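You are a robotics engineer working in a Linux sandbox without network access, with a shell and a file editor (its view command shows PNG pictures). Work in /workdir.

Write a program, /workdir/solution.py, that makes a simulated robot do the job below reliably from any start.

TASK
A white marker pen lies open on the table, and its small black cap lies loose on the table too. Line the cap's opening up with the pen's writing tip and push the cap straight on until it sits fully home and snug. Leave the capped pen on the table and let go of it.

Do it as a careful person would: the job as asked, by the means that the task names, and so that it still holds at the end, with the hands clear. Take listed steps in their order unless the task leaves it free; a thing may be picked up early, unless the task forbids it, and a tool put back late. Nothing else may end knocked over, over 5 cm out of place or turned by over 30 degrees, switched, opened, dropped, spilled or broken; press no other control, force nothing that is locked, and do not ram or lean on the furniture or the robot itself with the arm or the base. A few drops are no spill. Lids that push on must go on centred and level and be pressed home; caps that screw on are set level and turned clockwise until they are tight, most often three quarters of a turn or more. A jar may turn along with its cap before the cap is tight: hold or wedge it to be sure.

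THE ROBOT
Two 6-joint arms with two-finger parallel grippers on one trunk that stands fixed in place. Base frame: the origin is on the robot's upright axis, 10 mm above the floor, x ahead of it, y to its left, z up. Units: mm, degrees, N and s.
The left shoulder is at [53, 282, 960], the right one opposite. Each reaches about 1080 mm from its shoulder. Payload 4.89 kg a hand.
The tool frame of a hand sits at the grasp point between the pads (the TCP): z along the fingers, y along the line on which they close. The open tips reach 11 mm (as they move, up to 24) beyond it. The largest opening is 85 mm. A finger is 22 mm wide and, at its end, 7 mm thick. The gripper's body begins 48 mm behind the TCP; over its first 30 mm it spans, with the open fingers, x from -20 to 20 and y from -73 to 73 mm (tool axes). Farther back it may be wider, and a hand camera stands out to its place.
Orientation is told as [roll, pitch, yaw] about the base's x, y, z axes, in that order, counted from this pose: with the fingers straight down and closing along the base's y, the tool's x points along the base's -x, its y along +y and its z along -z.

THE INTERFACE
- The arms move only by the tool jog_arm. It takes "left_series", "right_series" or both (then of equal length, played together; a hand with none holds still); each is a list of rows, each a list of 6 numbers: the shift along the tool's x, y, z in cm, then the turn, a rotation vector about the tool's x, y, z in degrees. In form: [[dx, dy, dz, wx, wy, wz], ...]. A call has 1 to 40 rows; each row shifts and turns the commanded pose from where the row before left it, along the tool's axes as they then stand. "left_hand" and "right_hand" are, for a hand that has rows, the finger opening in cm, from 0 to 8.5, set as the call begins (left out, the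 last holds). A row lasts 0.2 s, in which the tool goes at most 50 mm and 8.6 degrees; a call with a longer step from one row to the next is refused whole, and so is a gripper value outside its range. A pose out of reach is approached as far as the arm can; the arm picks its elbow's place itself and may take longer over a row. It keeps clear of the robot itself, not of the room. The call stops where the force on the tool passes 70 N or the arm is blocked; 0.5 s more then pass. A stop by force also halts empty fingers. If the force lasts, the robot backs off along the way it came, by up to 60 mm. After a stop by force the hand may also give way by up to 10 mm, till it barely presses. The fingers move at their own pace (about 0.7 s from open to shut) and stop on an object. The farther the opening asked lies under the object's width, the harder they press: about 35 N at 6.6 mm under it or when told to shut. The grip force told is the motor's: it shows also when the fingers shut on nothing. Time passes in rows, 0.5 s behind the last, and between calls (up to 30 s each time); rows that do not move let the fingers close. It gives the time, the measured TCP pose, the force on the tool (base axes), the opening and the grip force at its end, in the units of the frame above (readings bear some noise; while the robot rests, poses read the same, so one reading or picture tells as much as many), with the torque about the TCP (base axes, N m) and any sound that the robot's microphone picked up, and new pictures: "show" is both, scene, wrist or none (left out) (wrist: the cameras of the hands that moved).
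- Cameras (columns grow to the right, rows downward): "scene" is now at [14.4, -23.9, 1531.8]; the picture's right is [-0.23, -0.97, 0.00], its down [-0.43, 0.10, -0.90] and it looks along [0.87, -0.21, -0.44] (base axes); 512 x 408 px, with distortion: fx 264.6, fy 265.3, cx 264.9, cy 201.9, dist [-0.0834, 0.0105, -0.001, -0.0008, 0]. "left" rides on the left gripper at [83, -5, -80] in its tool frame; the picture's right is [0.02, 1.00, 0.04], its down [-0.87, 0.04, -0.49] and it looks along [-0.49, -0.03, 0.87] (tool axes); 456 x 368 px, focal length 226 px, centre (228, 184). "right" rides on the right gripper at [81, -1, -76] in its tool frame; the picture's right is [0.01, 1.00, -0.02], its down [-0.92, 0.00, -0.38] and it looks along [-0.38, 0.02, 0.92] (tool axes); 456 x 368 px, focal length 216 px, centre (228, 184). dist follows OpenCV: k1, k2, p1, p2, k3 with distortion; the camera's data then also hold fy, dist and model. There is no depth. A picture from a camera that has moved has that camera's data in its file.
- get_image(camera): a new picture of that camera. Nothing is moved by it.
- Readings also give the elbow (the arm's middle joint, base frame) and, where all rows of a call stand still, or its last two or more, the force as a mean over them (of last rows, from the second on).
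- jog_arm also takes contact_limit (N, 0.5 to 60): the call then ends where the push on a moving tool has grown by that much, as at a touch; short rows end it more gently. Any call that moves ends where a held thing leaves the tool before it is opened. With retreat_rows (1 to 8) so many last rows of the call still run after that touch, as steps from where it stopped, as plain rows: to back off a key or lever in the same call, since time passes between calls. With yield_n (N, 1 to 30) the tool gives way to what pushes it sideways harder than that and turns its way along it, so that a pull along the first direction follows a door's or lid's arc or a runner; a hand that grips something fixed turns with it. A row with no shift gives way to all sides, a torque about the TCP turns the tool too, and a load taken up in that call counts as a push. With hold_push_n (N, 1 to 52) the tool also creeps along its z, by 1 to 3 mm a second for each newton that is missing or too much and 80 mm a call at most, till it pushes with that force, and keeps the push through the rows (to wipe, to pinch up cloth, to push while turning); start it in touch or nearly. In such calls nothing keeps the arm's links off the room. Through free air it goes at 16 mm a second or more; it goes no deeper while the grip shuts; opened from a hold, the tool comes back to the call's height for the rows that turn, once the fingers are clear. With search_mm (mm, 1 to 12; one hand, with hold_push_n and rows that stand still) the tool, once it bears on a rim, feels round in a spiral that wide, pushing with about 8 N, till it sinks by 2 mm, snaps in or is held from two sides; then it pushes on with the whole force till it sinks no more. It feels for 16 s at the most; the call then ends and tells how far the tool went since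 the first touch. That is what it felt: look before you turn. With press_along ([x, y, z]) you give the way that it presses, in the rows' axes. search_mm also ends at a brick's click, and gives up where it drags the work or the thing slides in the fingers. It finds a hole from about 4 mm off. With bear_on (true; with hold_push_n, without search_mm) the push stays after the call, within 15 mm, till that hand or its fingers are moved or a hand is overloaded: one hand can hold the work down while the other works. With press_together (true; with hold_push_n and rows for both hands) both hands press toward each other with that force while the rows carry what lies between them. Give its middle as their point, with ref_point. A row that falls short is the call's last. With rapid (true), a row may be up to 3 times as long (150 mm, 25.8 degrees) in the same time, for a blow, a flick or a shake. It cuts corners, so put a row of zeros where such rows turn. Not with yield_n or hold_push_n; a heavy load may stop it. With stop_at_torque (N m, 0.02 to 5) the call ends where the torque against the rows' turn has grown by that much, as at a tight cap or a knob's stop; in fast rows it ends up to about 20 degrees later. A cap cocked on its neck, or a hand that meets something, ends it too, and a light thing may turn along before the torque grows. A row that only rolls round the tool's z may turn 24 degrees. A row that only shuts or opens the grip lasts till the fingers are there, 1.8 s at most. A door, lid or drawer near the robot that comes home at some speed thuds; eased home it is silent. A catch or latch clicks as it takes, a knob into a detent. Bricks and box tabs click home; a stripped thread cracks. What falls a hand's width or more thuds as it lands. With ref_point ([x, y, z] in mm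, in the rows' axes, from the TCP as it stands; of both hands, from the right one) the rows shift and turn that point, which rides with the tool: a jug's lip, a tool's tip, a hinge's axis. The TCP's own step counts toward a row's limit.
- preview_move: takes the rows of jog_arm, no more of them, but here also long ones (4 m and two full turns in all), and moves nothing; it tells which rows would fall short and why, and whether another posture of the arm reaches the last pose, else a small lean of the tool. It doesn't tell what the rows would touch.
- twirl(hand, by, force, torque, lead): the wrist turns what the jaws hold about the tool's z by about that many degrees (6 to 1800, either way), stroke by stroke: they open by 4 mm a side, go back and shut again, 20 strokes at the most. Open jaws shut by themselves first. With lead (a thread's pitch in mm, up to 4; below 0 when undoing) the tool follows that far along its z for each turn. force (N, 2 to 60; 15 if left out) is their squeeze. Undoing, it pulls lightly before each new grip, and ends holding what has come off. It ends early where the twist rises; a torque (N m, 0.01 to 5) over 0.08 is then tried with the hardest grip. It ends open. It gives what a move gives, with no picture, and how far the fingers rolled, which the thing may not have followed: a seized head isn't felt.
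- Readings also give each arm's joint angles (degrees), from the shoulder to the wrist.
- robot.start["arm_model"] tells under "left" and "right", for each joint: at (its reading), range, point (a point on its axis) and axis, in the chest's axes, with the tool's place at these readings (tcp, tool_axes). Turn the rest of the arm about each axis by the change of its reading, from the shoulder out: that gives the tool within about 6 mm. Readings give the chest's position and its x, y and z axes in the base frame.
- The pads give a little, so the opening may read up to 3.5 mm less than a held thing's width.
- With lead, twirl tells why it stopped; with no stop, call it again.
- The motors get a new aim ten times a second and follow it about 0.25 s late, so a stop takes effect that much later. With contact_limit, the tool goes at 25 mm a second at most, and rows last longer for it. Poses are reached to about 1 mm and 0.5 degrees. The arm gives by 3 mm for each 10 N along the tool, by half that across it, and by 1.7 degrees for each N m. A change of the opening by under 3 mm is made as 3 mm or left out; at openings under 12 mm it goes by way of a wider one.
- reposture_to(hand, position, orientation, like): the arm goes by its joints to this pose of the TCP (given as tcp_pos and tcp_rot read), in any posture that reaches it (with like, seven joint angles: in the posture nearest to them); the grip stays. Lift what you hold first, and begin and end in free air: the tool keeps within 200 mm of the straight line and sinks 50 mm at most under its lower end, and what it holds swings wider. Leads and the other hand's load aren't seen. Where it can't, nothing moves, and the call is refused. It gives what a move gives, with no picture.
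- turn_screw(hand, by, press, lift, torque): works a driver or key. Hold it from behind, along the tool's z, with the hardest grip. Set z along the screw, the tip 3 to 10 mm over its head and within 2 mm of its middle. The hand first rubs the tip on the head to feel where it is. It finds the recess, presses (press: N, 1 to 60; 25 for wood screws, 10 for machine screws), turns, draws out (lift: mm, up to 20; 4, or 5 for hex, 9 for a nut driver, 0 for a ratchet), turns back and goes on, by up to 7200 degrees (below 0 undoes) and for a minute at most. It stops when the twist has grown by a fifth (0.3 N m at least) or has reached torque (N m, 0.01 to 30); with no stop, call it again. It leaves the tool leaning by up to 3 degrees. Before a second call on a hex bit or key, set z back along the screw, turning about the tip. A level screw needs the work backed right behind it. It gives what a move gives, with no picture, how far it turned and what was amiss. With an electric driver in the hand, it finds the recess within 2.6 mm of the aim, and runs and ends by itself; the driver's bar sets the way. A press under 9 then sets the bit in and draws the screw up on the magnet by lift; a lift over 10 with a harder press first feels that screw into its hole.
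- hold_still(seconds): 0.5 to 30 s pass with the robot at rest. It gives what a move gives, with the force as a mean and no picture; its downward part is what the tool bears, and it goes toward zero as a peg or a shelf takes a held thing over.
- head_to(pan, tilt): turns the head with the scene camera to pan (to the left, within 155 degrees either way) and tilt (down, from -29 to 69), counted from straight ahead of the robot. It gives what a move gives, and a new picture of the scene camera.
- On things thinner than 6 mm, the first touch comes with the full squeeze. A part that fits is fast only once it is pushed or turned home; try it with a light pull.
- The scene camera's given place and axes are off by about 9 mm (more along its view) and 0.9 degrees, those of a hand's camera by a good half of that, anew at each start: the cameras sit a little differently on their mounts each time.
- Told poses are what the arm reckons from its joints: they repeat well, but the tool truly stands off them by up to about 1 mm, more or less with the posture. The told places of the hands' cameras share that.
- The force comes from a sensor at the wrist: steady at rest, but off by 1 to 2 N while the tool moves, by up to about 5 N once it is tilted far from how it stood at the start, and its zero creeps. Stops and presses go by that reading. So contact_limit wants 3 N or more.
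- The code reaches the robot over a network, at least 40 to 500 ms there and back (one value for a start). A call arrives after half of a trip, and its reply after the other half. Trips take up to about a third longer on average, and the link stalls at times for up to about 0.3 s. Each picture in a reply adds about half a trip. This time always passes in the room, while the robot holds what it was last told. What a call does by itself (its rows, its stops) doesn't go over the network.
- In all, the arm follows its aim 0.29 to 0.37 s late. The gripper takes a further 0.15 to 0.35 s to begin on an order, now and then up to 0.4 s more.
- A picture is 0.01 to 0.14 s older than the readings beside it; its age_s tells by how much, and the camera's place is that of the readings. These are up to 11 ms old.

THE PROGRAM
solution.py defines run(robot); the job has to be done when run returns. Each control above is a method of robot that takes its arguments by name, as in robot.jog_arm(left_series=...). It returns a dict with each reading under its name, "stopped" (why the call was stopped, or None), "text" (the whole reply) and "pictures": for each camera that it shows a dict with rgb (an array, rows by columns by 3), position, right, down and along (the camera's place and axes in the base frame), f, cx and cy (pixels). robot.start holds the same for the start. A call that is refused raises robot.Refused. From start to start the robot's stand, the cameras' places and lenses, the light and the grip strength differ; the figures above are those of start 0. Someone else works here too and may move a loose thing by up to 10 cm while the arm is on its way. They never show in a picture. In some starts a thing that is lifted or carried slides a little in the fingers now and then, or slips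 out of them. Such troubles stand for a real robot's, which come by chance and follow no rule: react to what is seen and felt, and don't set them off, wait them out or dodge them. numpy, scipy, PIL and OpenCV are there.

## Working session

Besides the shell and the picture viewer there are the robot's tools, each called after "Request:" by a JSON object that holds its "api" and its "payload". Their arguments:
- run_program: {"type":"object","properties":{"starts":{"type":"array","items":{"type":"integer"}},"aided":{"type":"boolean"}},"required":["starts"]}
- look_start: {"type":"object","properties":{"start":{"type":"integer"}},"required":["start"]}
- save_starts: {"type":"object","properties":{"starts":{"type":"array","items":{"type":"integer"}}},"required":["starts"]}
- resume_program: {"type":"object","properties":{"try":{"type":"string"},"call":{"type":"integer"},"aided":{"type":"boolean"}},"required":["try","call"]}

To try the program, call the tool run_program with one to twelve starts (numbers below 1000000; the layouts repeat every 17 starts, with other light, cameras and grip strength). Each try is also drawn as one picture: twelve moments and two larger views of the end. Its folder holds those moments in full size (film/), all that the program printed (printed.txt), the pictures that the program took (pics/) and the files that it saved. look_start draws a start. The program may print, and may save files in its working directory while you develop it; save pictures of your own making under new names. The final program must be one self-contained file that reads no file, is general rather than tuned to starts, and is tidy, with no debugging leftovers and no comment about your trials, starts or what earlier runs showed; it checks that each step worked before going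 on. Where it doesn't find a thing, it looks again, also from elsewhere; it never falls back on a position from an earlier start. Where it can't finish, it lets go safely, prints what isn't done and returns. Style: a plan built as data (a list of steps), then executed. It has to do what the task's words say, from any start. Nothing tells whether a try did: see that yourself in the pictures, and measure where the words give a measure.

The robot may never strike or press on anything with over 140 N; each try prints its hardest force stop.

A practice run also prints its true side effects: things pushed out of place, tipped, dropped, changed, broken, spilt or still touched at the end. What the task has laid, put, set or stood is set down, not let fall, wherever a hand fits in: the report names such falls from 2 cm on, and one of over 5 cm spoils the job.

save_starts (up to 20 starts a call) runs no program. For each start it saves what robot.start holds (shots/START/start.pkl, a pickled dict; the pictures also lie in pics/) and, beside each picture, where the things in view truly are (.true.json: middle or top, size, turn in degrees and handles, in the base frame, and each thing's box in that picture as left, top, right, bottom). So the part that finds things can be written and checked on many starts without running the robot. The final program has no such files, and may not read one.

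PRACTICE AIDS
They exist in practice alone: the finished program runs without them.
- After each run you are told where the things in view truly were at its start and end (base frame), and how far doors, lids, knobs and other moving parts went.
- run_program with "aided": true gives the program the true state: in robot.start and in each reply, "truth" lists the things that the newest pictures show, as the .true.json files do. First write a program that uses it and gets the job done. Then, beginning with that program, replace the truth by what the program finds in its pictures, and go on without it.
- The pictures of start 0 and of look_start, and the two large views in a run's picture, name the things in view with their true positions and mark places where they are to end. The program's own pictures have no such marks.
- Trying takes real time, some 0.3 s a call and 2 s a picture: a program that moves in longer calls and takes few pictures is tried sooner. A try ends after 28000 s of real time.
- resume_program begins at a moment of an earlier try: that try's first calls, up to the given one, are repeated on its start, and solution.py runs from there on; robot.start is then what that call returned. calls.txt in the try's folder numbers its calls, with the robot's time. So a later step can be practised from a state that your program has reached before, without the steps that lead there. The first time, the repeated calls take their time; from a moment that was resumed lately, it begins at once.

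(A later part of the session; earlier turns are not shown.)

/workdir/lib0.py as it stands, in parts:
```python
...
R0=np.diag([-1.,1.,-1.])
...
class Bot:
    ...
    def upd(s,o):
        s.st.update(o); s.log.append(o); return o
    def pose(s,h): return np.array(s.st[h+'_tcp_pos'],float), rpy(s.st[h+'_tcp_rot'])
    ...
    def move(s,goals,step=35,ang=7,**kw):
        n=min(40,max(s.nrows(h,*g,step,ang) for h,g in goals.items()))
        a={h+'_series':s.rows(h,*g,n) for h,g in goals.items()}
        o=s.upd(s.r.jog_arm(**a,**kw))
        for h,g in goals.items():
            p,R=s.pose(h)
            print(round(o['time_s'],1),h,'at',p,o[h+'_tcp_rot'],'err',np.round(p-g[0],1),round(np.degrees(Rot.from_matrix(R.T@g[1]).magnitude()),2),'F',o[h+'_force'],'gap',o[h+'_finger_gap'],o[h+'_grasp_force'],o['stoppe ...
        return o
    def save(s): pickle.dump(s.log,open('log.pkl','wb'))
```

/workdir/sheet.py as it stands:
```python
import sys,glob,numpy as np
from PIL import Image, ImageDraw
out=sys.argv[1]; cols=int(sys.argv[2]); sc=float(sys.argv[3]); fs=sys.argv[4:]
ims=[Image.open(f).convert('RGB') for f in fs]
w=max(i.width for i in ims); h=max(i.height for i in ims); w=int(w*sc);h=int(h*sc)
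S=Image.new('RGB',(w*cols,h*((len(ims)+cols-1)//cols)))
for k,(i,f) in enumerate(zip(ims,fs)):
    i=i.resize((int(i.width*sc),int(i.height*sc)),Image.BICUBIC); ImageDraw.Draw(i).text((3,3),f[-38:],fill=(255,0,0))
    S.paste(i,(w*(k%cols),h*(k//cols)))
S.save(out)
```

View /workdir/my/a.png

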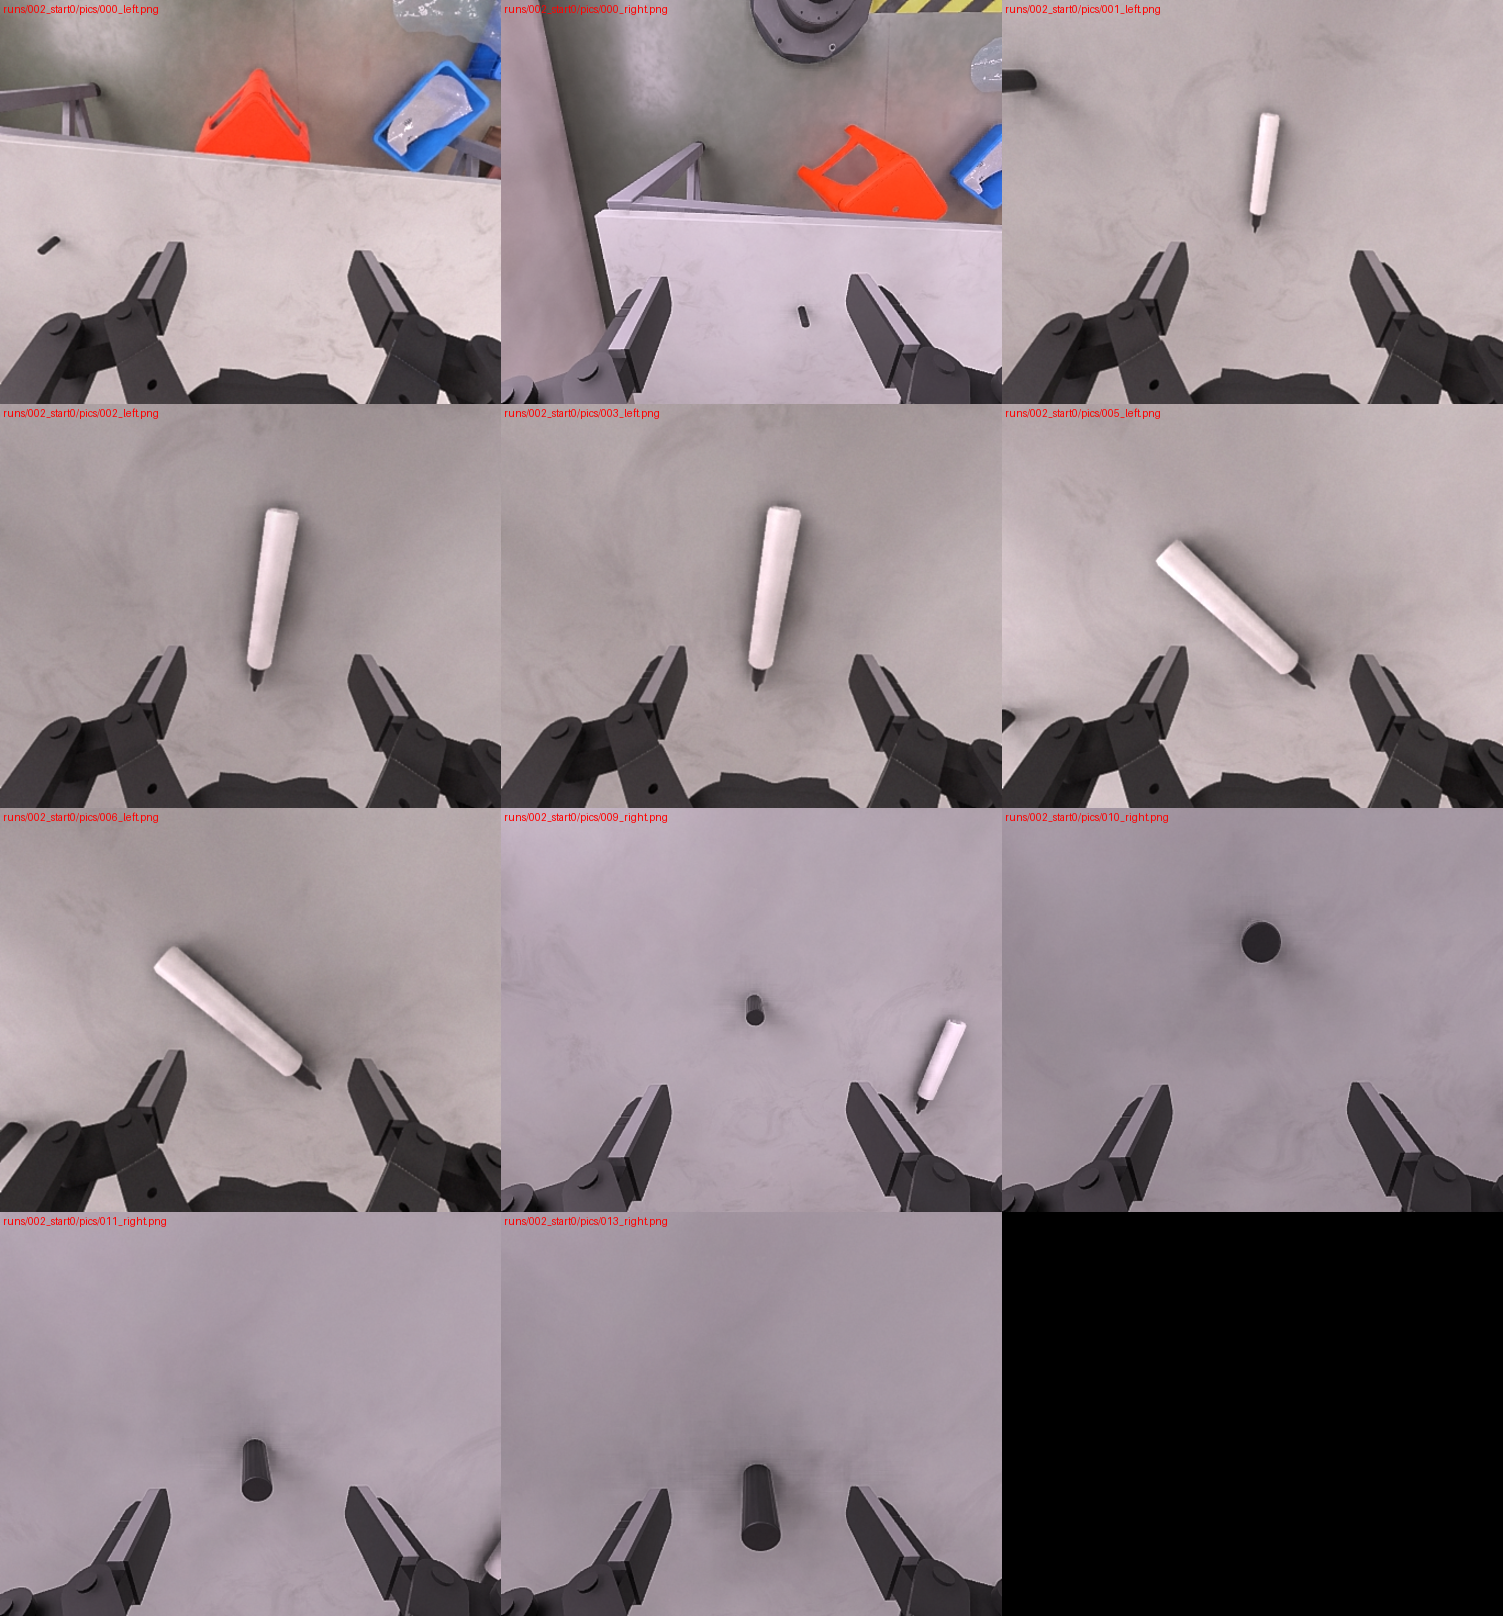

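```bash
cd /workdir; python3 -c "
from PIL import Image
import numpy as np
d='runs/002_start0/pics/'
def c(f,b,g=1):
    a=np.array(Image.open(d+f).convert('RGB').crop(b).resize((500,500),Image.BICUBIC))/255.
    return (np.clip(a*g,0,1)*255).astype('uint8')
r1=np.hstack([c('010_right.png',(205,90,265,150),3),c('013_right.png',(185,220,285,320),3),c('006_left.png',(245,205,305,265),1.5)])
r2=np.hstack([c('002_left.png',(205,210,265,270),1.5),c('002_left.png',(225,75,285,135),1),c('006_left.png',(130,110,300,280),1)])
Image.fromarray(np.vstack([r1,r2])).save('my/a.png')
"
```

```text
(no output)
```

View /workdir/my/a.png

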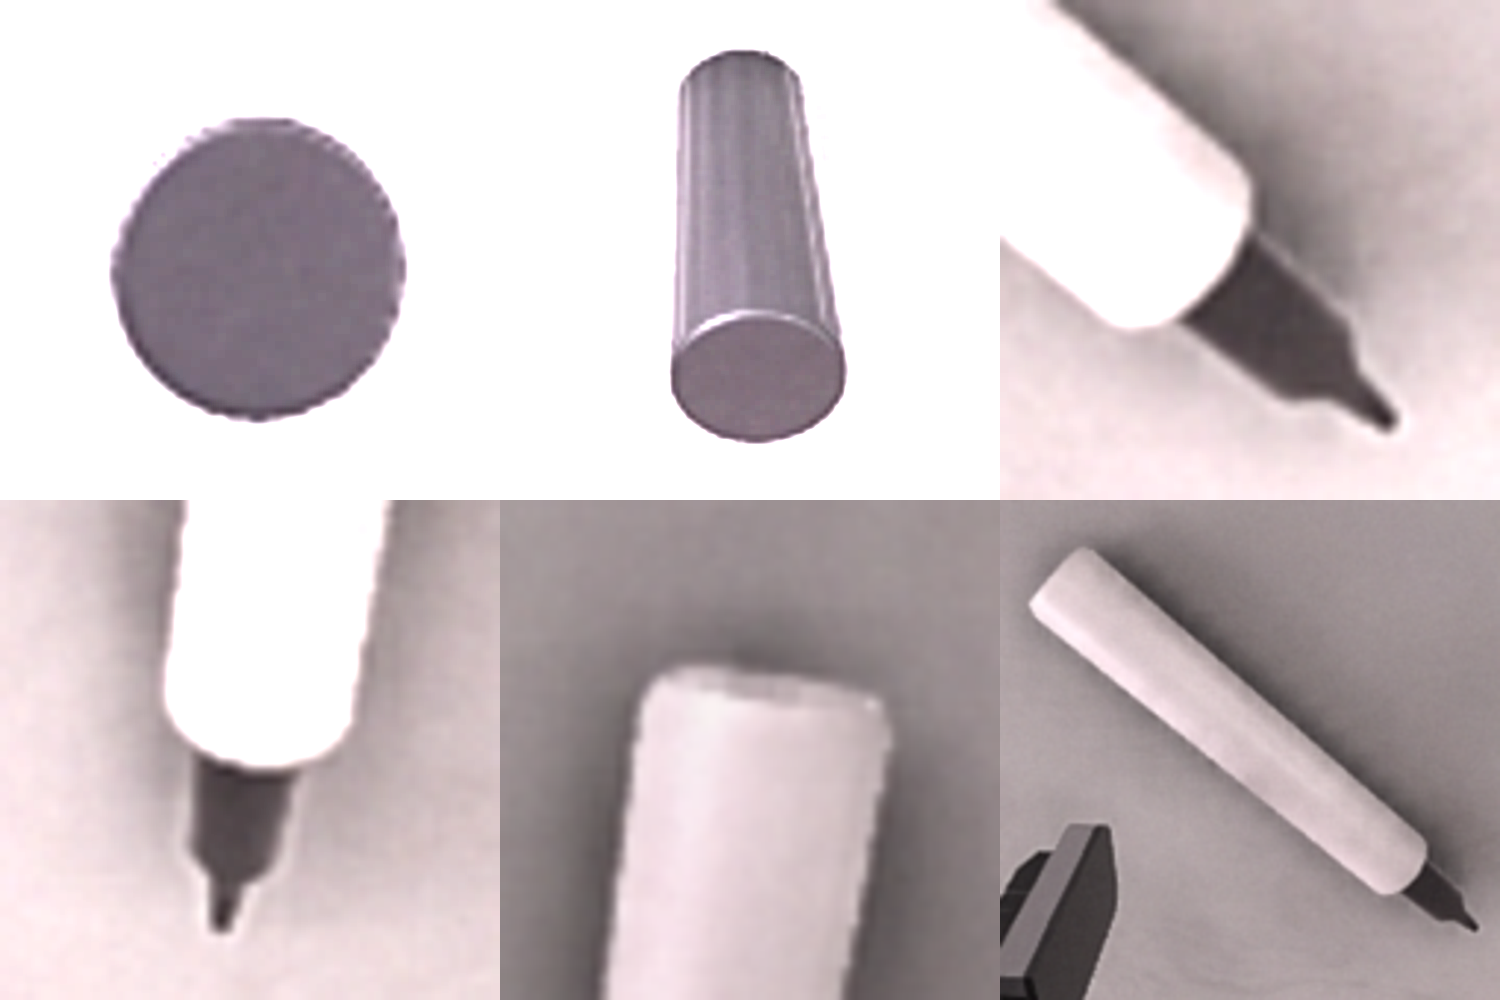

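```bash
cd /workdir; cat >> lib0.py <<'EOF'
def truth(o): return {t['name']:t for t in o.get('truth',[])}
def frame(y,z):
    z=np.array(z,float); z/=np.linalg.norm(z); y=np.array(y,float); y-=z*(y@z); y/=np.linalg.norm(y)
    return np.column_stack([np.cross(y,z),y,z])
def Ry(a): return Rot.from_euler('y',a,degrees=True).as_matrix()
def Rz(a): return Rot.from_euler('z',a,degrees=True).as_matrix()
Z=np.array([0,0,1.])
def still(b,h,n=1,**kw):
    o=b.upd(b.r.jog_arm(**{h+'_series':[[0]*6]*n},**kw))
    print(round(o['time_s'],1),h,'still',o[h+'_tcp_pos'],o[h+'_force'],o[h+'_finger_gap'],o[h+'_grasp_force'],o['stopped']); return o
def pt(o):
    for t in o.get('truth',[]): print('    ',t)
EOF
cat lib0.py > solution.py; cat >> solution.py <<'EOF'
def run(robot):
    b=Bot(robot)
    T=truth(robot.start)
    pen=np.array(T['marker pen']['centre']); cap=np.array(T['marker cap']['centre']); tz=cap[2]-20
    yaw=T['marker pen']['yaw']+90; a=Rz(yaw)@[1,0,0]
    tilt=10
    RL=Rz(yaw)@Ry(-tilt)@R0
    g=pen-a*10
    pL=g-RL@[0,0,19.5]
    b.move({'left':(pL-RL[:,2]*50,RL),'right':(cap+[0,0,70],R0)},left_hand=3.5,right_hand=3.5,show='wrist')
    b.move({'left':(pL+Z*8,RL),'right':(cap+[0,0,20],R0)},step=15,show='wrist')
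    o=b.move({'left':(pL-Z*8,RL)},step=1.5,contact_limit=4); print(o['text'])
    b.move({'left':(pL,RL)})
    o=b.upd(robot.jog_arm(left_series=[[0]*6],right_series=[[0]*6],left_hand=0,right_hand=0,show='wrist')); print(o['text']); pt(o)
    pl,Rl=b.pose('left'); pr,Rr=b.pose('right')
    tipL=Rl.T@(pen+a*61.5-pl); tipL[1]=0; aL=Rl.T@a; aL[1]=0
    mouthR=Rr.T@(cap-Z*20-pr); mouthR[1]=0
    print(tipL,aL,mouthR)
    o=b.move({'left':(pl+Z*40-a*30,Rl),'right':(pr+Z*40,Rr)},step=15,show='wrist'); pt(o)
    el=30
    A=np.array([0,-np.cos(np.radians(el)),np.sin(np.radians(el))])
    M=np.array([780,-40,tz+90])
    RL2=Rz(-90)@Ry(-tilt-el)@R0
    RR2=frame([0,1,0],-A)
    pL2=M-RL2@tipL; pR2=M-RR2@mouthR
    o=b.move({'left':(pL2,RL2),'right':(pR2+A*60,RR2)},show='both'); pt(o)
    o=b.move({'left':(pL2,RL2),'right':(pR2+A*6,RR2)},step=15,show='both'); pt(o)
    for d in [-5,-9,-12,-15,-18,-21,-24,-26,-28,-30,-32,-34,-36,-38,-40]:
        o=b.move({'right':(pR2+A*d,RR2)},step=3,**({'show':'wrist'} if d in(-21,-30,-34,-40) else {}))
        print('   d',d,'axial',np.round(np.array(o['right_force'])@A,1),'L',o['left_tcp_pos'],o['left_force'],[l for l in o['text'].split('\n') if not l.startswith(('left_','right_','chest','head','time'))]); pt(o)
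    b.save()
EOF
```

```text
(no output)
```

Request:
{"api": "run_program", "payload": {"starts": [0], "aided": true}}

```text
start 0: the program ran to its end; ended at 39 s after 23 calls; force stops 0; side effects: marker was pushed out of place; marker is still touched; marker/cap is still touched; picture: runs/003_start0/film.png
truly, at the start (base frame, mm): marker pen middle [894.0, 56.0, 798.0], turned -95.0 degrees; marker cap middle [812.0, -149.0, 810.0], turned -159.0 degrees
truly, at the end (base frame, mm): marker pen middle [780.0, 22.0, 845.0], turned -111.0 degrees; marker cap middle [780.0, -26.0, 872.0], turned -168.0 degrees
1, 'foot_top_z': [810.0, 887.0]}
     {'name': 'marker cap', 'centre': [780.0, -32.0, 876.0], 'size': [16.0, 16.0, 40.0], 'yaw': -168.0, 'tilt': 60, 'foot_top_z': [857.0, 895.0]}
35.1 right at [780.3 -46.1 883.3] [60.0, -0.1, -0.5] err [ 0.2 -1.4  0.6] 0.51 F [0.2, -8.0, 5.7] gap 15.6 34.6 None [2.4, 48.7, 0.0, 80.1, 133.8, 30.1, 5.7]
   d -34 axial 9.8 L [780.1, 38.3, 857.3] [-2.3, 8.2, -4.2] ["right joints allow a turn about the tool's z of: [170.0, -180.0]"]
     {'name': 'marker pen', 'centre': [780.0, 17.0, 847.0], 'size': [16.0, 16.0, 123.0], 'yaw': -110.0, 'tilt': 61, 'foot_top_z': [809.0, 886.0]}
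     {'name': 'marker cap', 'centre': [780.0, -30.0, 875.0], 'size': [16.0, 16.0, 40.0], 'yaw': -168.0, 'tilt': 60, 'foot_top_z': [856.0, 894.0]}
36.5 right at [780.6 -44.5 882.6] [60.0, 0.3, -0.2] err [ 0.5 -1.6  0.9] 0.36 F [0.6, -11.3, 7.0] gap 15.6 34.4 None [2.5, 48.9, 0.0, 79.5, 132.8, 30.1, 5.4]
   d -36 axial 13.3 L [780.4, 40.1, 856.9] [-2.2, 11.7, -5.2] ["right joints allow a turn about the tool's z of: [170.0, -180.0]"]
     {'name': 'marker pen', 'centre': [780.0, 19.0, 847.0], 'size': [16.0, 16.0, 123.0], 'yaw': -110.0, 'tilt': 61, 'foot_top_z': [809.0, 885.0]}
     {'name': 'marker cap', 'centre': [780.0, -29.0, 874.0], 'size': [16.0, 16.0, 40.0], 'yaw': -168.0, 'tilt': 60, 'foot_top_z': [855.0, 893.0]}
37.8 right at [780.7 -42.8 881.5] [60.0, 0.1, 0.1] err [ 0.6 -1.6  0.8] 0.14 F [0.7, -15.3, 8.4] gap 15.6 35.0 None [2.6, 49.1, 0.0, 79.3, 132.7, 30.1, 5.1]
   d -38 axial 17.5 L [780.4, 41.5, 856.0] [-2.0, 15.3, -7.1] ["right joints allow a turn about the tool's z of: [170.0, -180.0]"]
     {'name': 'marker pen', 'centre': [780.0, 20.0, 846.0], 'size': [16.0, 16.0, 123.0], 'yaw': -111.0, 'tilt': 61, 'foot_top_z': [808.0, 884.0]}
     {'name': 'marker cap', 'centre': [780.0, -27.0, 873.0], 'size': [16.0, 16.0, 40.0], 'yaw': -168.0, 'tilt': 60, 'foot_top_z': [854.0, 892.0]}
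39.1 right at [780.3 -41.4 881. ] [59.9, 0.1, 0.0] err [ 0.2 -1.9  1.3] 0.14 F [1.0, -19.4, 10.4] gap 15.6 34.5 None [2.8, 49.1, 0.0, 79.4, 133.2, 30.2, 5.5]
   d -40 axial 22.0 L [780.4, 42.7, 855.6] [-2.5, 19.8, -9.0] ["right joints allow a turn about the tool's z of: [170.0, -180.0]"]
     {'name': 'marker pen', 'centre': [780.0, 22.0, 845.0], 'size': [16.0, 16.0, 123.0], 'yaw': -111.0, 'tilt': 61, 'foot_top_z': [808.0, 883.0]}
     {'name': 'marker cap', 'centre': [780.0, -26.0, 872.0], 'size': [16.0, 16.0, 40.0], 'yaw': -168.0, 'tilt': 60, 'foot_top_z': [853.0, 892.0]}
```

```bash
cd /workdir; grep -v -E "^(chest|head|right_elbow|left_elbow|time_s)" runs/003_start0/printed.txt | sed -e "s/'size': [^]]*\],//; s/\[\"right joints.*\]\"\]//; s/, 'foot_top.*//; s/{'name': 'marker//" | cut -c1-170; python3 sheet.py my/a.png 4 0.85 $(ls runs/003_start0/pics/*.png | tail -n +4 | head -16)
```

```text
3.2 left at [871.6  57.5 866.3] [0.0, -9.8, -5.1] err [-0.4 -0.4 -0.1] 0.22 F [-0.7, 0.4, 0.8] gap 35.1 0.0 None [15.9, 58.1, 0.0, 46.1, 113.8, 91.8, 10.6]
3.2 right at [ 812.4 -148.6  881. ] [-0.1, 0.2, 0.0] err [0.4 0.4 1. ] 0.22 F [0.0, 0.3, -0.3] gap 35.1 0.1 None [10.2, 48.1, 0.0, 59.7, 107.7, 90.0, 10.2]
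5.2 left at [881.5  57.7 825.9] [-0.1, -9.9, -5.1] err [0.8 0.5 0.7] 0.18 F [-0.5, 0.3, 0.3] gap 35.1 0.0 None [15.7, 61.7, 0.0, 45.2, 116.6, 91.7, 10.4]
5.2 right at [ 812.2 -148.8  829.3] [0.0, 0.1, 0.0] err [ 0.2  0.2 -0.7] 0.1 F [-0.4, 0.1, 0.3] gap 35.1 0.0 None [10.2, 50.8, 0.0, 62.8, 113.5, 90.0, 10.2]
8.3 left at [881.3  57.6 815.4] [-0.1, -10.1, -5.1] err [0.6 0.4 6.2] 0.18 F [-0.5, 0.2, 1.6] gap 35.1 0.1 stopped in row 10 (left hand): the force on the tool changed by
left_tcp_pos: [881.3, 57.6, 815.4]
left_tcp_rot: [-0.1, -10.1, -5.1]
left_force: [-0.5, 0.2, 1.6]
left_moment: [0.0, -0.06, 0.01]
left_finger_gap: 35.1
left_grasp_force: 0.1
left_joint angles: [15.7, 62.2, 0.0, 45.9, 118.0, 91.8, 10.4]
right_tcp_pos: [812.2, -148.8, 829.5]
right_tcp_rot: [0.0, 0.1, 0.0]
right_force: [-0.3, 0.0, 0.4]
right_moment: [-0.03, -0.07, 0.02]
right_finger_gap: 35.1
right_grasp_force: 0.1
right_joint angles: [10.2, 50.8, 0.0, 62.8, 113.6, 90.0, 10.2]
left joints allow a turn about the tool's z of: [180.0, -160.0]
stopped in row 10 (left hand): the force on the tool changed by as much as was asked; the commanded pose now lies on the row's line, as far along as the tool got
9.4 left at [880.2  56.8 817.6] [0.4, -10.2, -4.6] err [-0.5 -0.4  0.4] 0.65 F [-0.2, 0.3, 0.6] gap 35.1 0.0 None [15.9, 62.0, 0.0, 45.9, 117.8, 92.4, 11.1]
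left_tcp_pos: [880.2, 56.7, 817.5]
left_tcp_rot: [0.4, -10.2, -4.7]
left_force: [0.0, 0.1, 0.3]
left_mean force: [-0.04, 0.33, 0.33]
left_moment: [0.0, -0.01, -0.02]
left_finger_gap: 15.6
left_grasp_force: 35.2
left_joint angles: [15.9, 62.1, 0.0, 45.9, 117.8, 92.4, 11.1]
right_tcp_pos: [812.2, -148.8, 829.4]
right_tcp_rot: [0.0, 0.1, 0.0]
right_force: [-0.2, 0.0, 0.5]
right_mean force: [-0.22, 0.04, 0.4]
right_moment: [-0.03, -0.05, 0.01]
right_finger_gap: 15.6
right_grasp_force: 34.8
right_joint angles: [10.2, 50.8, 0.0, 62.8, 113.5, 90.0, 10.2]
left joints allow a turn about the tool's z of: [180.0, -160.0]
right joints allow a turn about the tool's z of: [160.0, -180.0]
      pen', 'centre': [894.0, 56.0, 798.0],  'yaw': -95.0, 'tilt': 90
      cap', 'centre': [812.0, -148.0, 810.0],  'yaw': -159.0, 'tilt': 0
[-70.66672693   0.          32.52806849] [-0.98418212  0.          0.17704144] [ 0.13123376  0.         39.40028906]
13.1 left at [850.7  59.6 857.1] [0.4, -10.2, -4.7] err [ 0.4  0.3 -0.4] 0.0 F [-0.6, 0.2, -0.1] gap 15.6 34.5 None [16.3, 55.1, 0.0, 53.5, 118.5, 92.5, 11.5]
13.1 right at [ 812.2 -148.9  869.1] [0.0, 0.1, 0.0] err [ 0.  -0.1 -0.3] 0.0 F [0.2, 0.7, -0.6] gap 15.6 35.2 None [10.2, 48.6, 0.0, 60.8, 109.3, 90.0, 10.2]
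      pen', 'centre': [865.0, 59.0, 838.0],  'yaw': -95.0, 'tilt': 90
      cap', 'centre': [812.0, -148.0, 850.0],  'yaw': -159.0, 'tilt': 0
16.8 left at [779.8  35.2 859.8] [0.0, -40.5, -89.9] err [-0.2  0.2  0.3] 0.51 F [-1.2, 0.0, -0.3] gap 15.6 34.6 None [7.3, 47.7, 0.0, 75.2, 129.1, 49.9, -80.4]
16.8 right at [ 779.8 -125.9  929.8] [60.0, 0.0, -0.2] err [-0.3  0.2  0.1] 0.2 F [0.1, 0.9, 0.7] gap 15.6 35.3 None [-4.0, 41.8, 0.0, 81.3, 116.7, 30.2, -7.5]
      pen', 'centre': [780.0, 14.0, 850.0],  'yaw': -109.0, 'tilt': 60
      cap', 'centre': [780.0, -109.0, 921.0],  'yaw': -169.0, 'tilt': 60
18.9 left at [779.9  34.9 859.7] [0.1, -39.9, -90.0] err [-0.1 -0.1  0.2] 0.14 F [-1.6, -0.3, 0.0] gap 15.6 34.9 None [7.5, 47.7, 0.0, 75.0, 129.0, 50.6, -80.3]
18.9 right at [780.  -78.8 903. ] [59.9, 0.0, -0.2] err [-0.1  0.5  0.3] 0.22 F [-0.2, 1.1, 1.4] gap 15.6 34.8 None [-0.2, 45.6, 0.0, 80.9, 126.7, 30.1, 0.1]
      pen', 'centre': [780.0, 14.0, 850.0],  'yaw': -109.0, 'tilt': 60
      cap', 'centre': [780.0, -62.0, 893.0],  'yaw': -169.0, 'tilt': 60
21.1 right at [779.5 -69.9 897. ] [59.9, 0.0, 0.3] err [-0.6 -0.1 -0.2] 0.32 F [0.2, 0.8, 1.5] gap 15.6 34.7 None [0.5, 46.5, 0.0, 80.4, 127.3, 30.1, 0.5]
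   d -5 axial 0.1 L [779.8, 35.0, 859.8] [-1.3, -0.1, -0.2] 
      pen', 'centre': [780.0, 14.0, 850.0],  'yaw': -109.0, 'tilt': 60
      cap', 'centre': [779.0, -53.0, 888.0],  'yaw': -169.0, 'tilt': 60
22.4 right at [780.4 -66.2 895.6] [59.9, 0.0, 0.3] err [0.3 0.1 0.4] 0.32 F [-0.4, 1.1, 1.3] gap 15.6 35.1 None [0.8, 46.9, 0.0, 80.1, 127.9, 30.1, 1.1]
   d -9 axial -0.3 L [779.8, 34.9, 859.8] [-1.7, -0.4, 0.0] 
      pen', 'centre': [780.0, 14.0, 850.0],  'yaw': -109.0, 'tilt': 60
      cap', 'centre': [780.0, -49.0, 886.0],  'yaw': -169.0, 'tilt': 60
23.7 right at [780.  -63.9 893.4] [60.4, -0.1, -0.2] err [-0.1 -0.2 -0.3] 0.46 F [-0.1, 1.1, 1.6] gap 15.6 35.0 None [0.9, 47.1, 0.0, 80.7, 130.0, 29.6, 2.3]
   d -12 axial -0.2 L [779.8, 35.0, 859.8] [-1.6, -0.4, 0.0] 
      pen', 'centre': [780.0, 14.0, 850.0],  'yaw': -109.0, 'tilt': 60
      cap', 'centre': [780.0, -48.0, 885.0],  'yaw': -168.0, 'tilt': 60
25.0 right at [780.6 -60.9 892.8] [59.9, 0.0, -0.2] err [0.5 0.2 0.6] 0.22 F [-0.3, 0.4, 1.3] gap 15.6 34.9 None [1.2, 47.3, 0.0, 80.3, 130.1, 30.1, 2.9]
   d -15 axial 0.3 L [779.8, 35.0, 859.8] [-1.4, 0.1, 0.0] 
      pen', 'centre': [780.0, 14.0, 850.0],  'yaw': -109.0, 'tilt': 60
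      cap', 'centre': [781.0, -45.0, 884.0],  'yaw': -168.0, 'tilt': 60
26.3 right at [780.2 -58.7 890.5] [59.9, 0.0, 0.3] err [ 0.1 -0.2 -0.2] 0.32 F [-0.3, 0.9, 1.5] gap 15.6 34.7 None [1.4, 47.6, 0.0, 79.9, 129.4, 30.1, 2.3]
   d -18 axial -0.0 L [779.8, 34.9, 859.8] [-1.3, -0.3, -0.1] 
      pen', 'centre': [780.0, 14.0, 850.0],  'yaw': -109.0, 'tilt': 60
      cap', 'centre': [780.0, -43.0, 882.0],  'yaw': -168.0, 'tilt': 60
27.6 right at [779.4 -56.6 889.5] [59.9, 0.0, -0.2] err [-0.7 -0.7  0.3] 0.22 F [0.0, 1.3, 1.6] gap 15.6 35.0 None [1.6, 47.6, 0.0, 80.4, 131.1, 30.1, 3.7]
   d -21 axial -0.3 L [779.8, 34.9, 859.8] [-1.3, -0.3, 0.0] 
      pen', 'centre': [780.0, 14.0, 850.0],  'yaw': -109.0, 'tilt': 60
      cap', 'centre': [779.0, -41.0, 881.0],  'yaw': -168.0, 'tilt': 60
29.1 right at [780.5 -53.5 887.2] [59.9, 0.0, -0.2] err [ 0.4 -0.2 -0.5] 0.22 F [-0.3, 0.7, 1.3] gap 15.6 34.5 None [1.8, 48.0, 0.0, 80.1, 131.7, 30.1, 4.1]
   d -24 axial 0.0 L [779.8, 34.9, 859.7] [-1.6, -0.2, -0.2] 
      pen', 'centre': [780.0, 14.0, 850.0],  'yaw': -109.0, 'tilt': 60
      cap', 'centre': [780.0, -38.0, 879.0],  'yaw': -168.0, 'tilt': 60
30.2 right at [780.3 -51.3 886. ] [60.4, -0.1, 0.3] err [ 0.2  0.3 -0.7] 0.51 F [-0.3, 1.0, 1.9] gap 15.6 34.7 None [1.9, 48.4, 0.0, 79.8, 131.2, 29.6, 3.3]
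   d -26 axial 0.1 L [779.9, 34.9, 859.7] [-1.5, 0.0, -0.3] 
      pen', 'centre': [780.0, 14.0, 850.0],  'yaw': -109.0, 'tilt': 60
      cap', 'centre': [780.0, -35.0, 878.0],  'yaw': -168.0, 'tilt': 60
31.2 right at [780.1 -50.2 886.6] [59.9, 0.0, -0.2] err [-0.  -0.3  0.9] 0.22 F [-0.6, 1.1, 1.1] gap 15.6 35.1 None [2.1, 48.2, 0.0, 80.0, 132.2, 30.2, 4.6]
   d -28 axial -0.4 L [779.9, 35.1, 859.8] [-1.2, 0.0, 0.2] 
      pen', 'centre': [780.0, 14.0, 850.0],  'yaw': -109.0, 'tilt': 60
      cap', 'centre': [780.0, -34.0, 878.0],  'yaw': -168.0, 'tilt': 60
32.5 right at [780.6 -48.8 885.2] [60.0, 0.0, 0.2] err [ 0.5 -0.7  0.5] 0.2 F [-0.2, -1.6, 2.1] gap 15.6 34.1 None [2.2, 48.5, 0.0, 79.6, 131.5, 30.1, 4.1]
   d -30 axial 2.4 L [779.9, 35.7, 859.3] [-1.5, 2.1, -1.7] 
      pen', 'centre': [780.0, 15.0, 849.0],  'yaw': -109.0, 'tilt': 60
      cap', 'centre': [780.0, -33.0, 877.0],  'yaw': -168.0, 'tilt': 60
33.8 right at [780.5 -47.7 884.4] [60.0, 0.0, 0.2] err [ 0.4 -1.3  0.7] 0.2 F [-0.5, -4.5, 4.3] gap 15.6 34.8 None [2.3, 48.6, 0.0, 79.5, 131.8, 30.1, 4.2]
   d -32 axial 6.0 L [780.2, 37.0, 858.5] [-1.8, 4.2, -2.9] 
      pen', 'centre': [780.0, 16.0, 849.0],  'yaw': -109.0, 'tilt': 61
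      cap', 'centre': [780.0, -32.0, 876.0],  'yaw': -168.0, 'tilt': 60
35.1 right at [780.3 -46.1 883.3] [60.0, -0.1, -0.5] err [ 0.2 -1.4  0.6] 0.51 F [0.2, -8.0, 5.7] gap 15.6 34.6 None [2.4, 48.7, 0.0, 80.1, 133.8, 30.1, 5.7]
   d -34 axial 9.8 L [780.1, 38.3, 857.3] [-2.3, 8.2, -4.2] 
      pen', 'centre': [780.0, 17.0, 847.0],  'yaw': -110.0, 'tilt': 61
      cap', 'centre': [780.0, -30.0, 875.0],  'yaw': -168.0, 'tilt': 60
36.5 right at [780.6 -44.5 882.6] [60.0, 0.3, -0.2] err [ 0.5 -1.6  0.9] 0.36 F [0.6, -11.3, 7.0] gap 15.6 34.4 None [2.5, 48.9, 0.0, 79.5, 132.8, 30.1, 5.4]
   d -36 axial 13.3 L [780.4, 40.1, 856.9] [-2.2, 11.7, -5.2] 
      pen', 'centre': [780.0, 19.0, 847.0],  'yaw': -110.0, 'tilt': 61
      cap', 'centre': [780.0, -29.0, 874.0],  'yaw': -168.0, 'tilt': 60
37.8 right at [780.7 -42.8 881.5] [60.0, 0.1, 0.1] err [ 0.6 -1.6  0.8] 0.14 F [0.7, -15.3, 8.4] gap 15.6 35.0 None [2.6, 49.1, 0.0, 79.3, 132.7, 30.1, 5.1]
   d -38 axial 17.5 L [780.4, 41.5, 856.0] [-2.0, 15.3, -7.1] 
      pen', 'centre': [780.0, 20.0, 846.0],  'yaw': -111.0, 'tilt': 61
      cap', 'centre': [780.0, -27.0, 873.0],  'yaw': -168.0, 'tilt': 60
39.1 right at [780.3 -41.4 881. ] [59.9, 0.1, 0.0] err [ 0.2 -1.9  1.3] 0.14 F [1.0, -19.4, 10.4] gap 15.6 34.5 None [2.8, 49.1, 0.0, 79.4, 133.2, 30.2, 5.5]
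   d -40 axial 22.0 L [780.4, 42.7, 855.6] [-2.5, 19.8, -9.0] 
      pen', 'centre': [780.0, 22.0, 845.0],  'yaw': -111.0, 'tilt': 61
      cap', 'centre': [780.0, -26.0, 872.0],  'yaw': -168.0, 'tilt': 60
```

View /workdir/my/a.png

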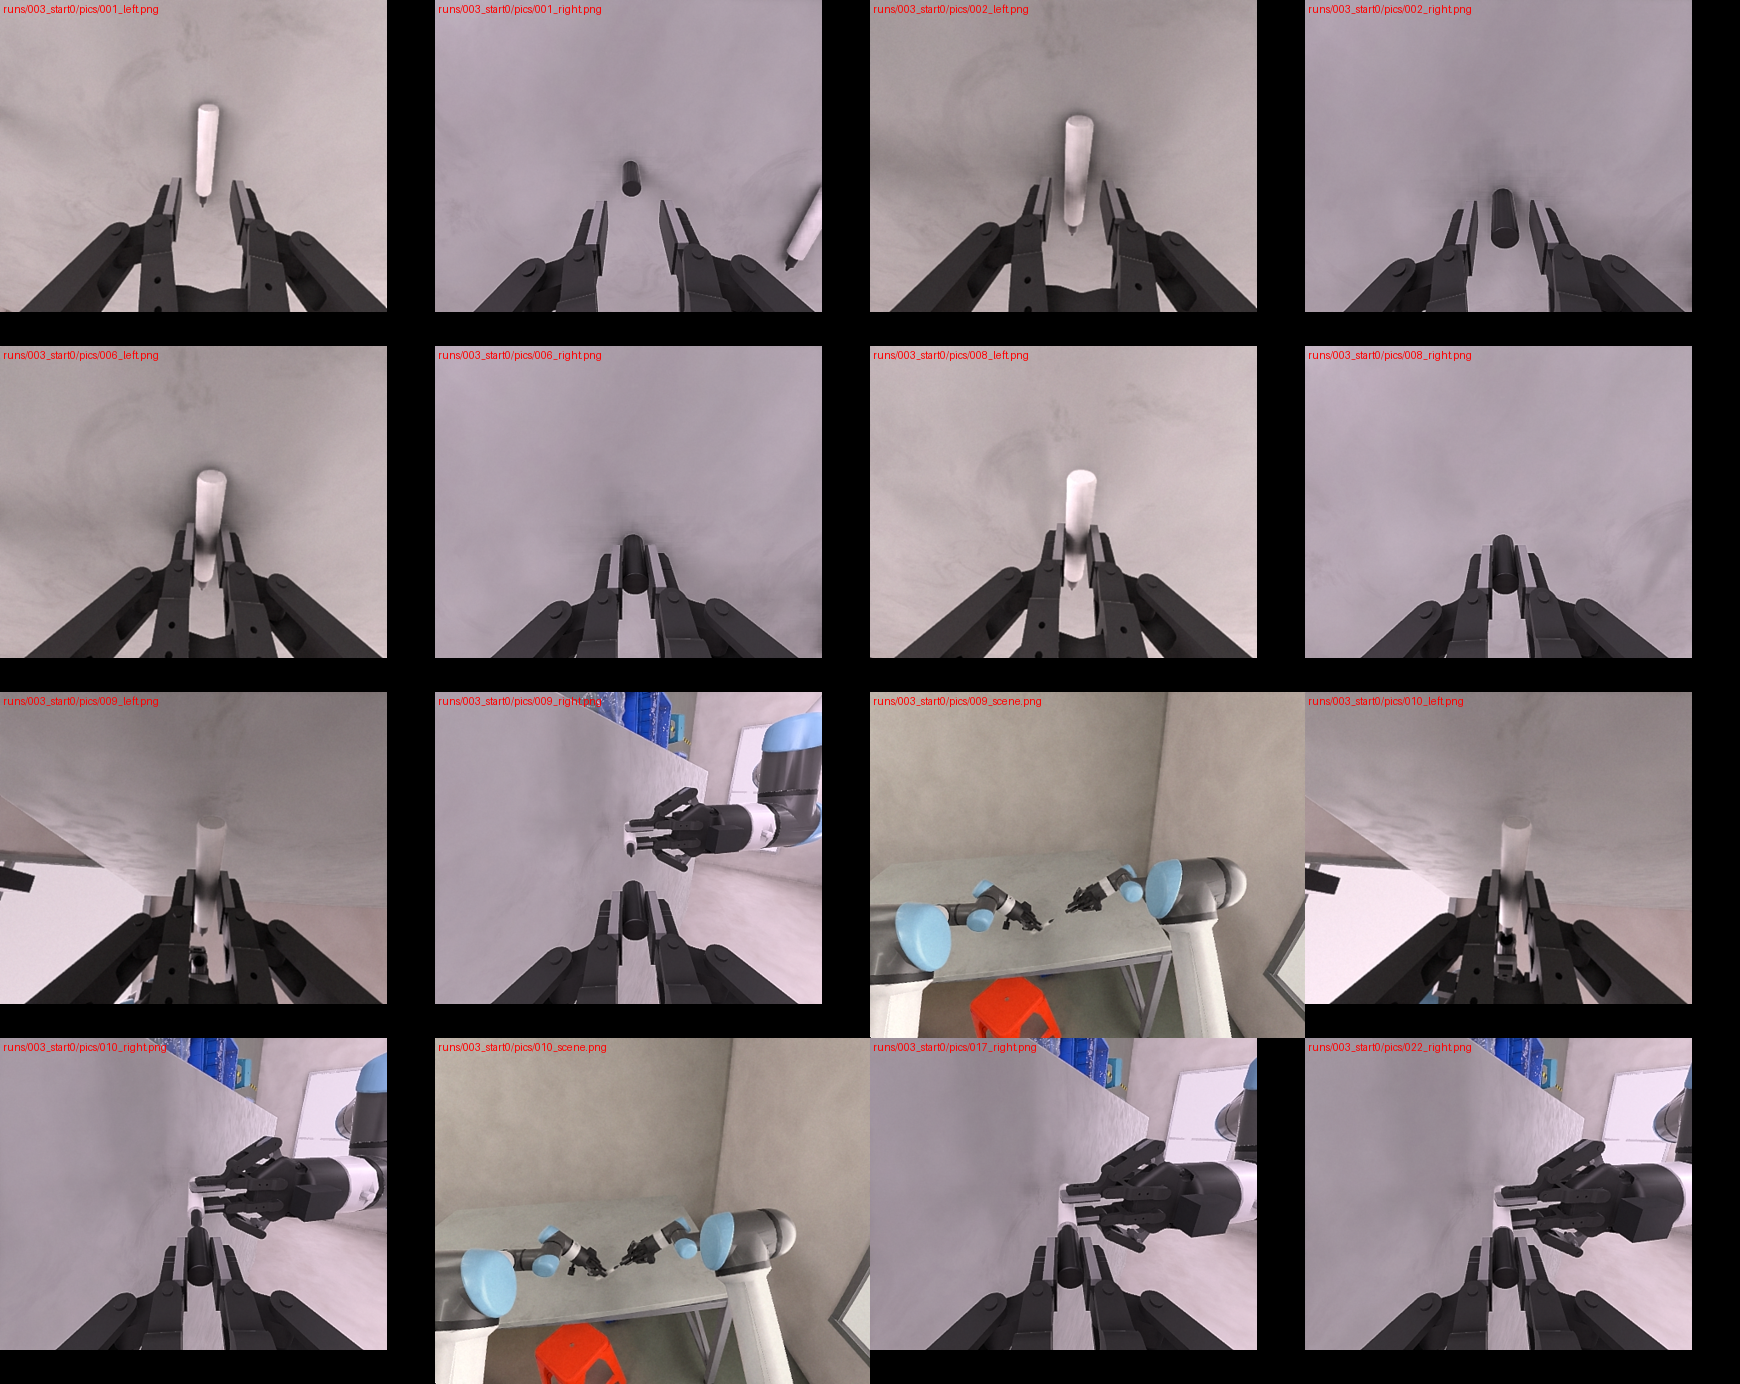

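View /workdir/runs/003_start0/film.png

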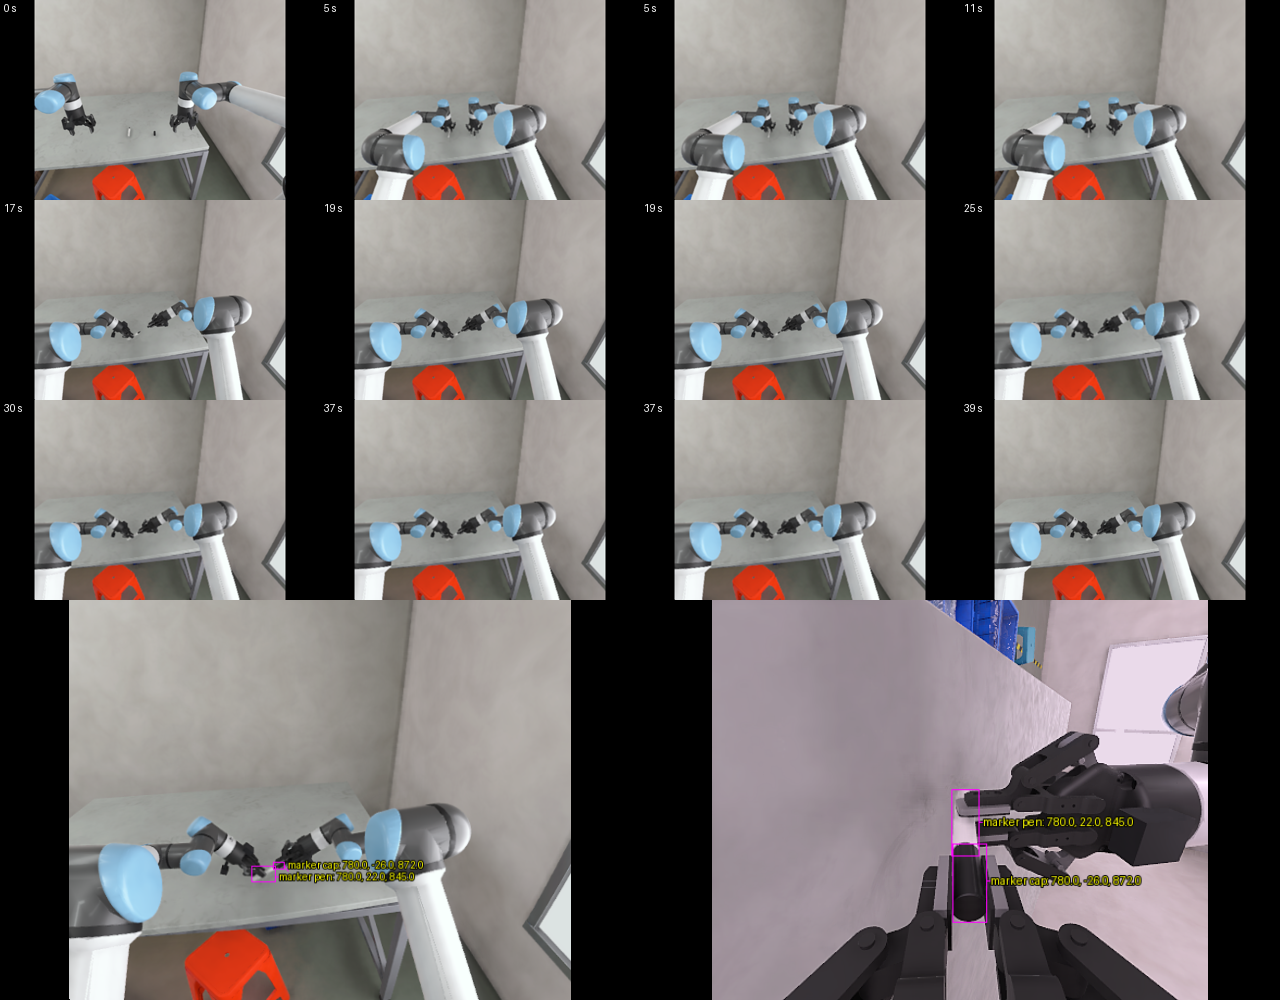

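```bash
cd /workdir; cat >> lib0.py <<'EOF'
def extra(o): return [l for l in o['text'].split('\n') if not l.startswith(('left_','right_','chest','head','time','left joints','right joints'))]
def rel(o):
    T=truth(o)
    if len(T)<2: return T
    p=np.array(T['marker pen']['centre']); c=np.array(T['marker cap']['centre'])
    return p,c,round(np.linalg.norm(p-c),1),T['marker pen']['tilt'],T['marker cap']['tilt']
EOF
cat lib0.py > solution.py; cat >> solution.py <<'EOF'
def run(robot):
    b=Bot(robot)
    A=-b.pose('right')[1][:,2]
    def step(d,**kw):
        o=b.upd(robot.jog_arm(right_series=[[0,0,d/10,0,0,0]],**kw))
        print(d,'ax',np.round(np.array(o['right_force'])@A,1),'dist',round((np.array(o['right_tcp_pos'])-o['left_tcp_pos'])@A,1),rel(o),extra(o))
    for i in range(8): step(2)
    step(0,show='wrist')
    for i in range(5): step(-4)
    for i in range(12): step(-1.5)
    step(0,show='wrist')
    b.save()
EOF
```

```text
(no output)
```

Request:
{"api": "resume_program", "payload": {"try": "runs/003_start0", "call": 23, "aided": true}}

```text
start 0: the program ran to its end; ended at 70 s after 27 calls; force stops 0; side effects: marker was pushed out of place; marker is still touched; marker/cap is still touched; picture: runs/004_start0/film.png
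truly, at the start (base frame, mm): marker pen middle [894.0, 56.0, 798.0], turned -95.0 degrees; marker cap middle [812.0, -149.0, 810.0], turned -159.0 degrees
truly, at the end (base frame, mm): marker pen middle [778.0, 9.0, 852.0], turned -106.0 degrees; marker cap middle [778.0, -38.0, 880.0], turned -166.0 degrees
, 844.]), array([781., -22., 870.]), np.float64(53.7), 61, 60) []
2 ax 32.2 dist 84.2 (array([781.,  26., 843.]), array([781., -21., 870.]), np.float64(54.2), 60, 60) []
2 ax 32.7 dist 82.8 (array([781.,  27., 843.]), array([781., -20., 869.]), np.float64(53.7), 60, 60) []
2 ax 33.1 dist 81.2 (array([781.,  27., 842.]), array([781., -19., 870.]), np.float64(53.9), 59, 60) []
2 ax 27.7 dist 74.1 (array([780.,  25., 843.]), array([781., -21., 870.]), np.float64(53.3), 59, 60) []
0 ax 27.8 dist 74.1 (array([780.,  25., 843.]), array([781., -21., 870.]), np.float64(53.3), 59, 60) []
-4 ax 22.5 dist 74.1 (array([780.,  23., 844.]), array([780., -23., 871.]), np.float64(53.3), 59, 60) []
-4 ax 18.3 dist 73.9 (array([780.,  22., 845.]), array([780., -24., 872.]), np.float64(53.3), 59, 60) []
-4 ax 12.9 dist 74.0 (array([780.,  20., 846.]), array([780., -26., 874.]), np.float64(53.9), 59, 59) []
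-4 ax 7.8 dist 73.9 (array([779.,  18., 847.]), array([780., -28., 874.]), np.float64(53.3), 59, 59) []
-4 ax 3.1 dist 74.0 (array([779.,  16., 848.]), array([779., -30., 875.]), np.float64(53.3), 59, 59) []
-1.5 ax 1.8 dist 74.1 (array([779.,  16., 848.]), array([779., -30., 876.]), np.float64(53.9), 59, 59) []
-1.5 ax 0.3 dist 74.3 (array([779.,  15., 849.]), array([779., -31., 876.]), np.float64(53.3), 59, 60) []
-1.5 ax -1.5 dist 74.3 (array([779.,  14., 849.]), array([779., -32., 877.]), np.float64(53.9), 59, 59) []
-1.5 ax -2.8 dist 74.3 (array([779.,  14., 849.]), array([779., -32., 877.]), np.float64(53.9), 59, 60) []
-1.5 ax -4.6 dist 74.3 (array([779.,  13., 850.]), array([779., -33., 878.]), np.float64(53.9), 59, 60) []
-1.5 ax -6.3 dist 74.2 (array([779.,  12., 850.]), array([779., -34., 878.]), np.float64(53.9), 59, 60) []
-1.5 ax -7.4 dist 74.2 (array([778.,  12., 850.]), array([778., -34., 878.]), np.float64(53.9), 59, 60) []
-1.5 ax -9.5 dist 74.3 (array([779.,  11., 851.]), array([778., -35., 878.]), np.float64(53.3), 59, 60) []
-1.5 ax -11.0 dist 74.2 (array([778.,  11., 851.]), array([778., -35., 879.]), np.float64(53.9), 59, 60) []
-1.5 ax -12.7 dist 74.6 (array([778.,  10., 852.]), array([778., -36., 879.]), np.float64(53.3), 59, 60) []
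-1.5 ax -15.0 dist 74.7 (array([778.,   9., 852.]), array([778., -37., 880.]), np.float64(53.9), 59, 60) []
-1.5 ax -15.8 dist 74.8 (array([778.,   9., 852.]), array([778., -37., 880.]), np.float64(53.9), 59, 60) []
0 ax -16.0 dist 74.7 (array([778.,   9., 852.]), array([778., -38., 880.]), np.float64(54.7), 59, 60) []
```

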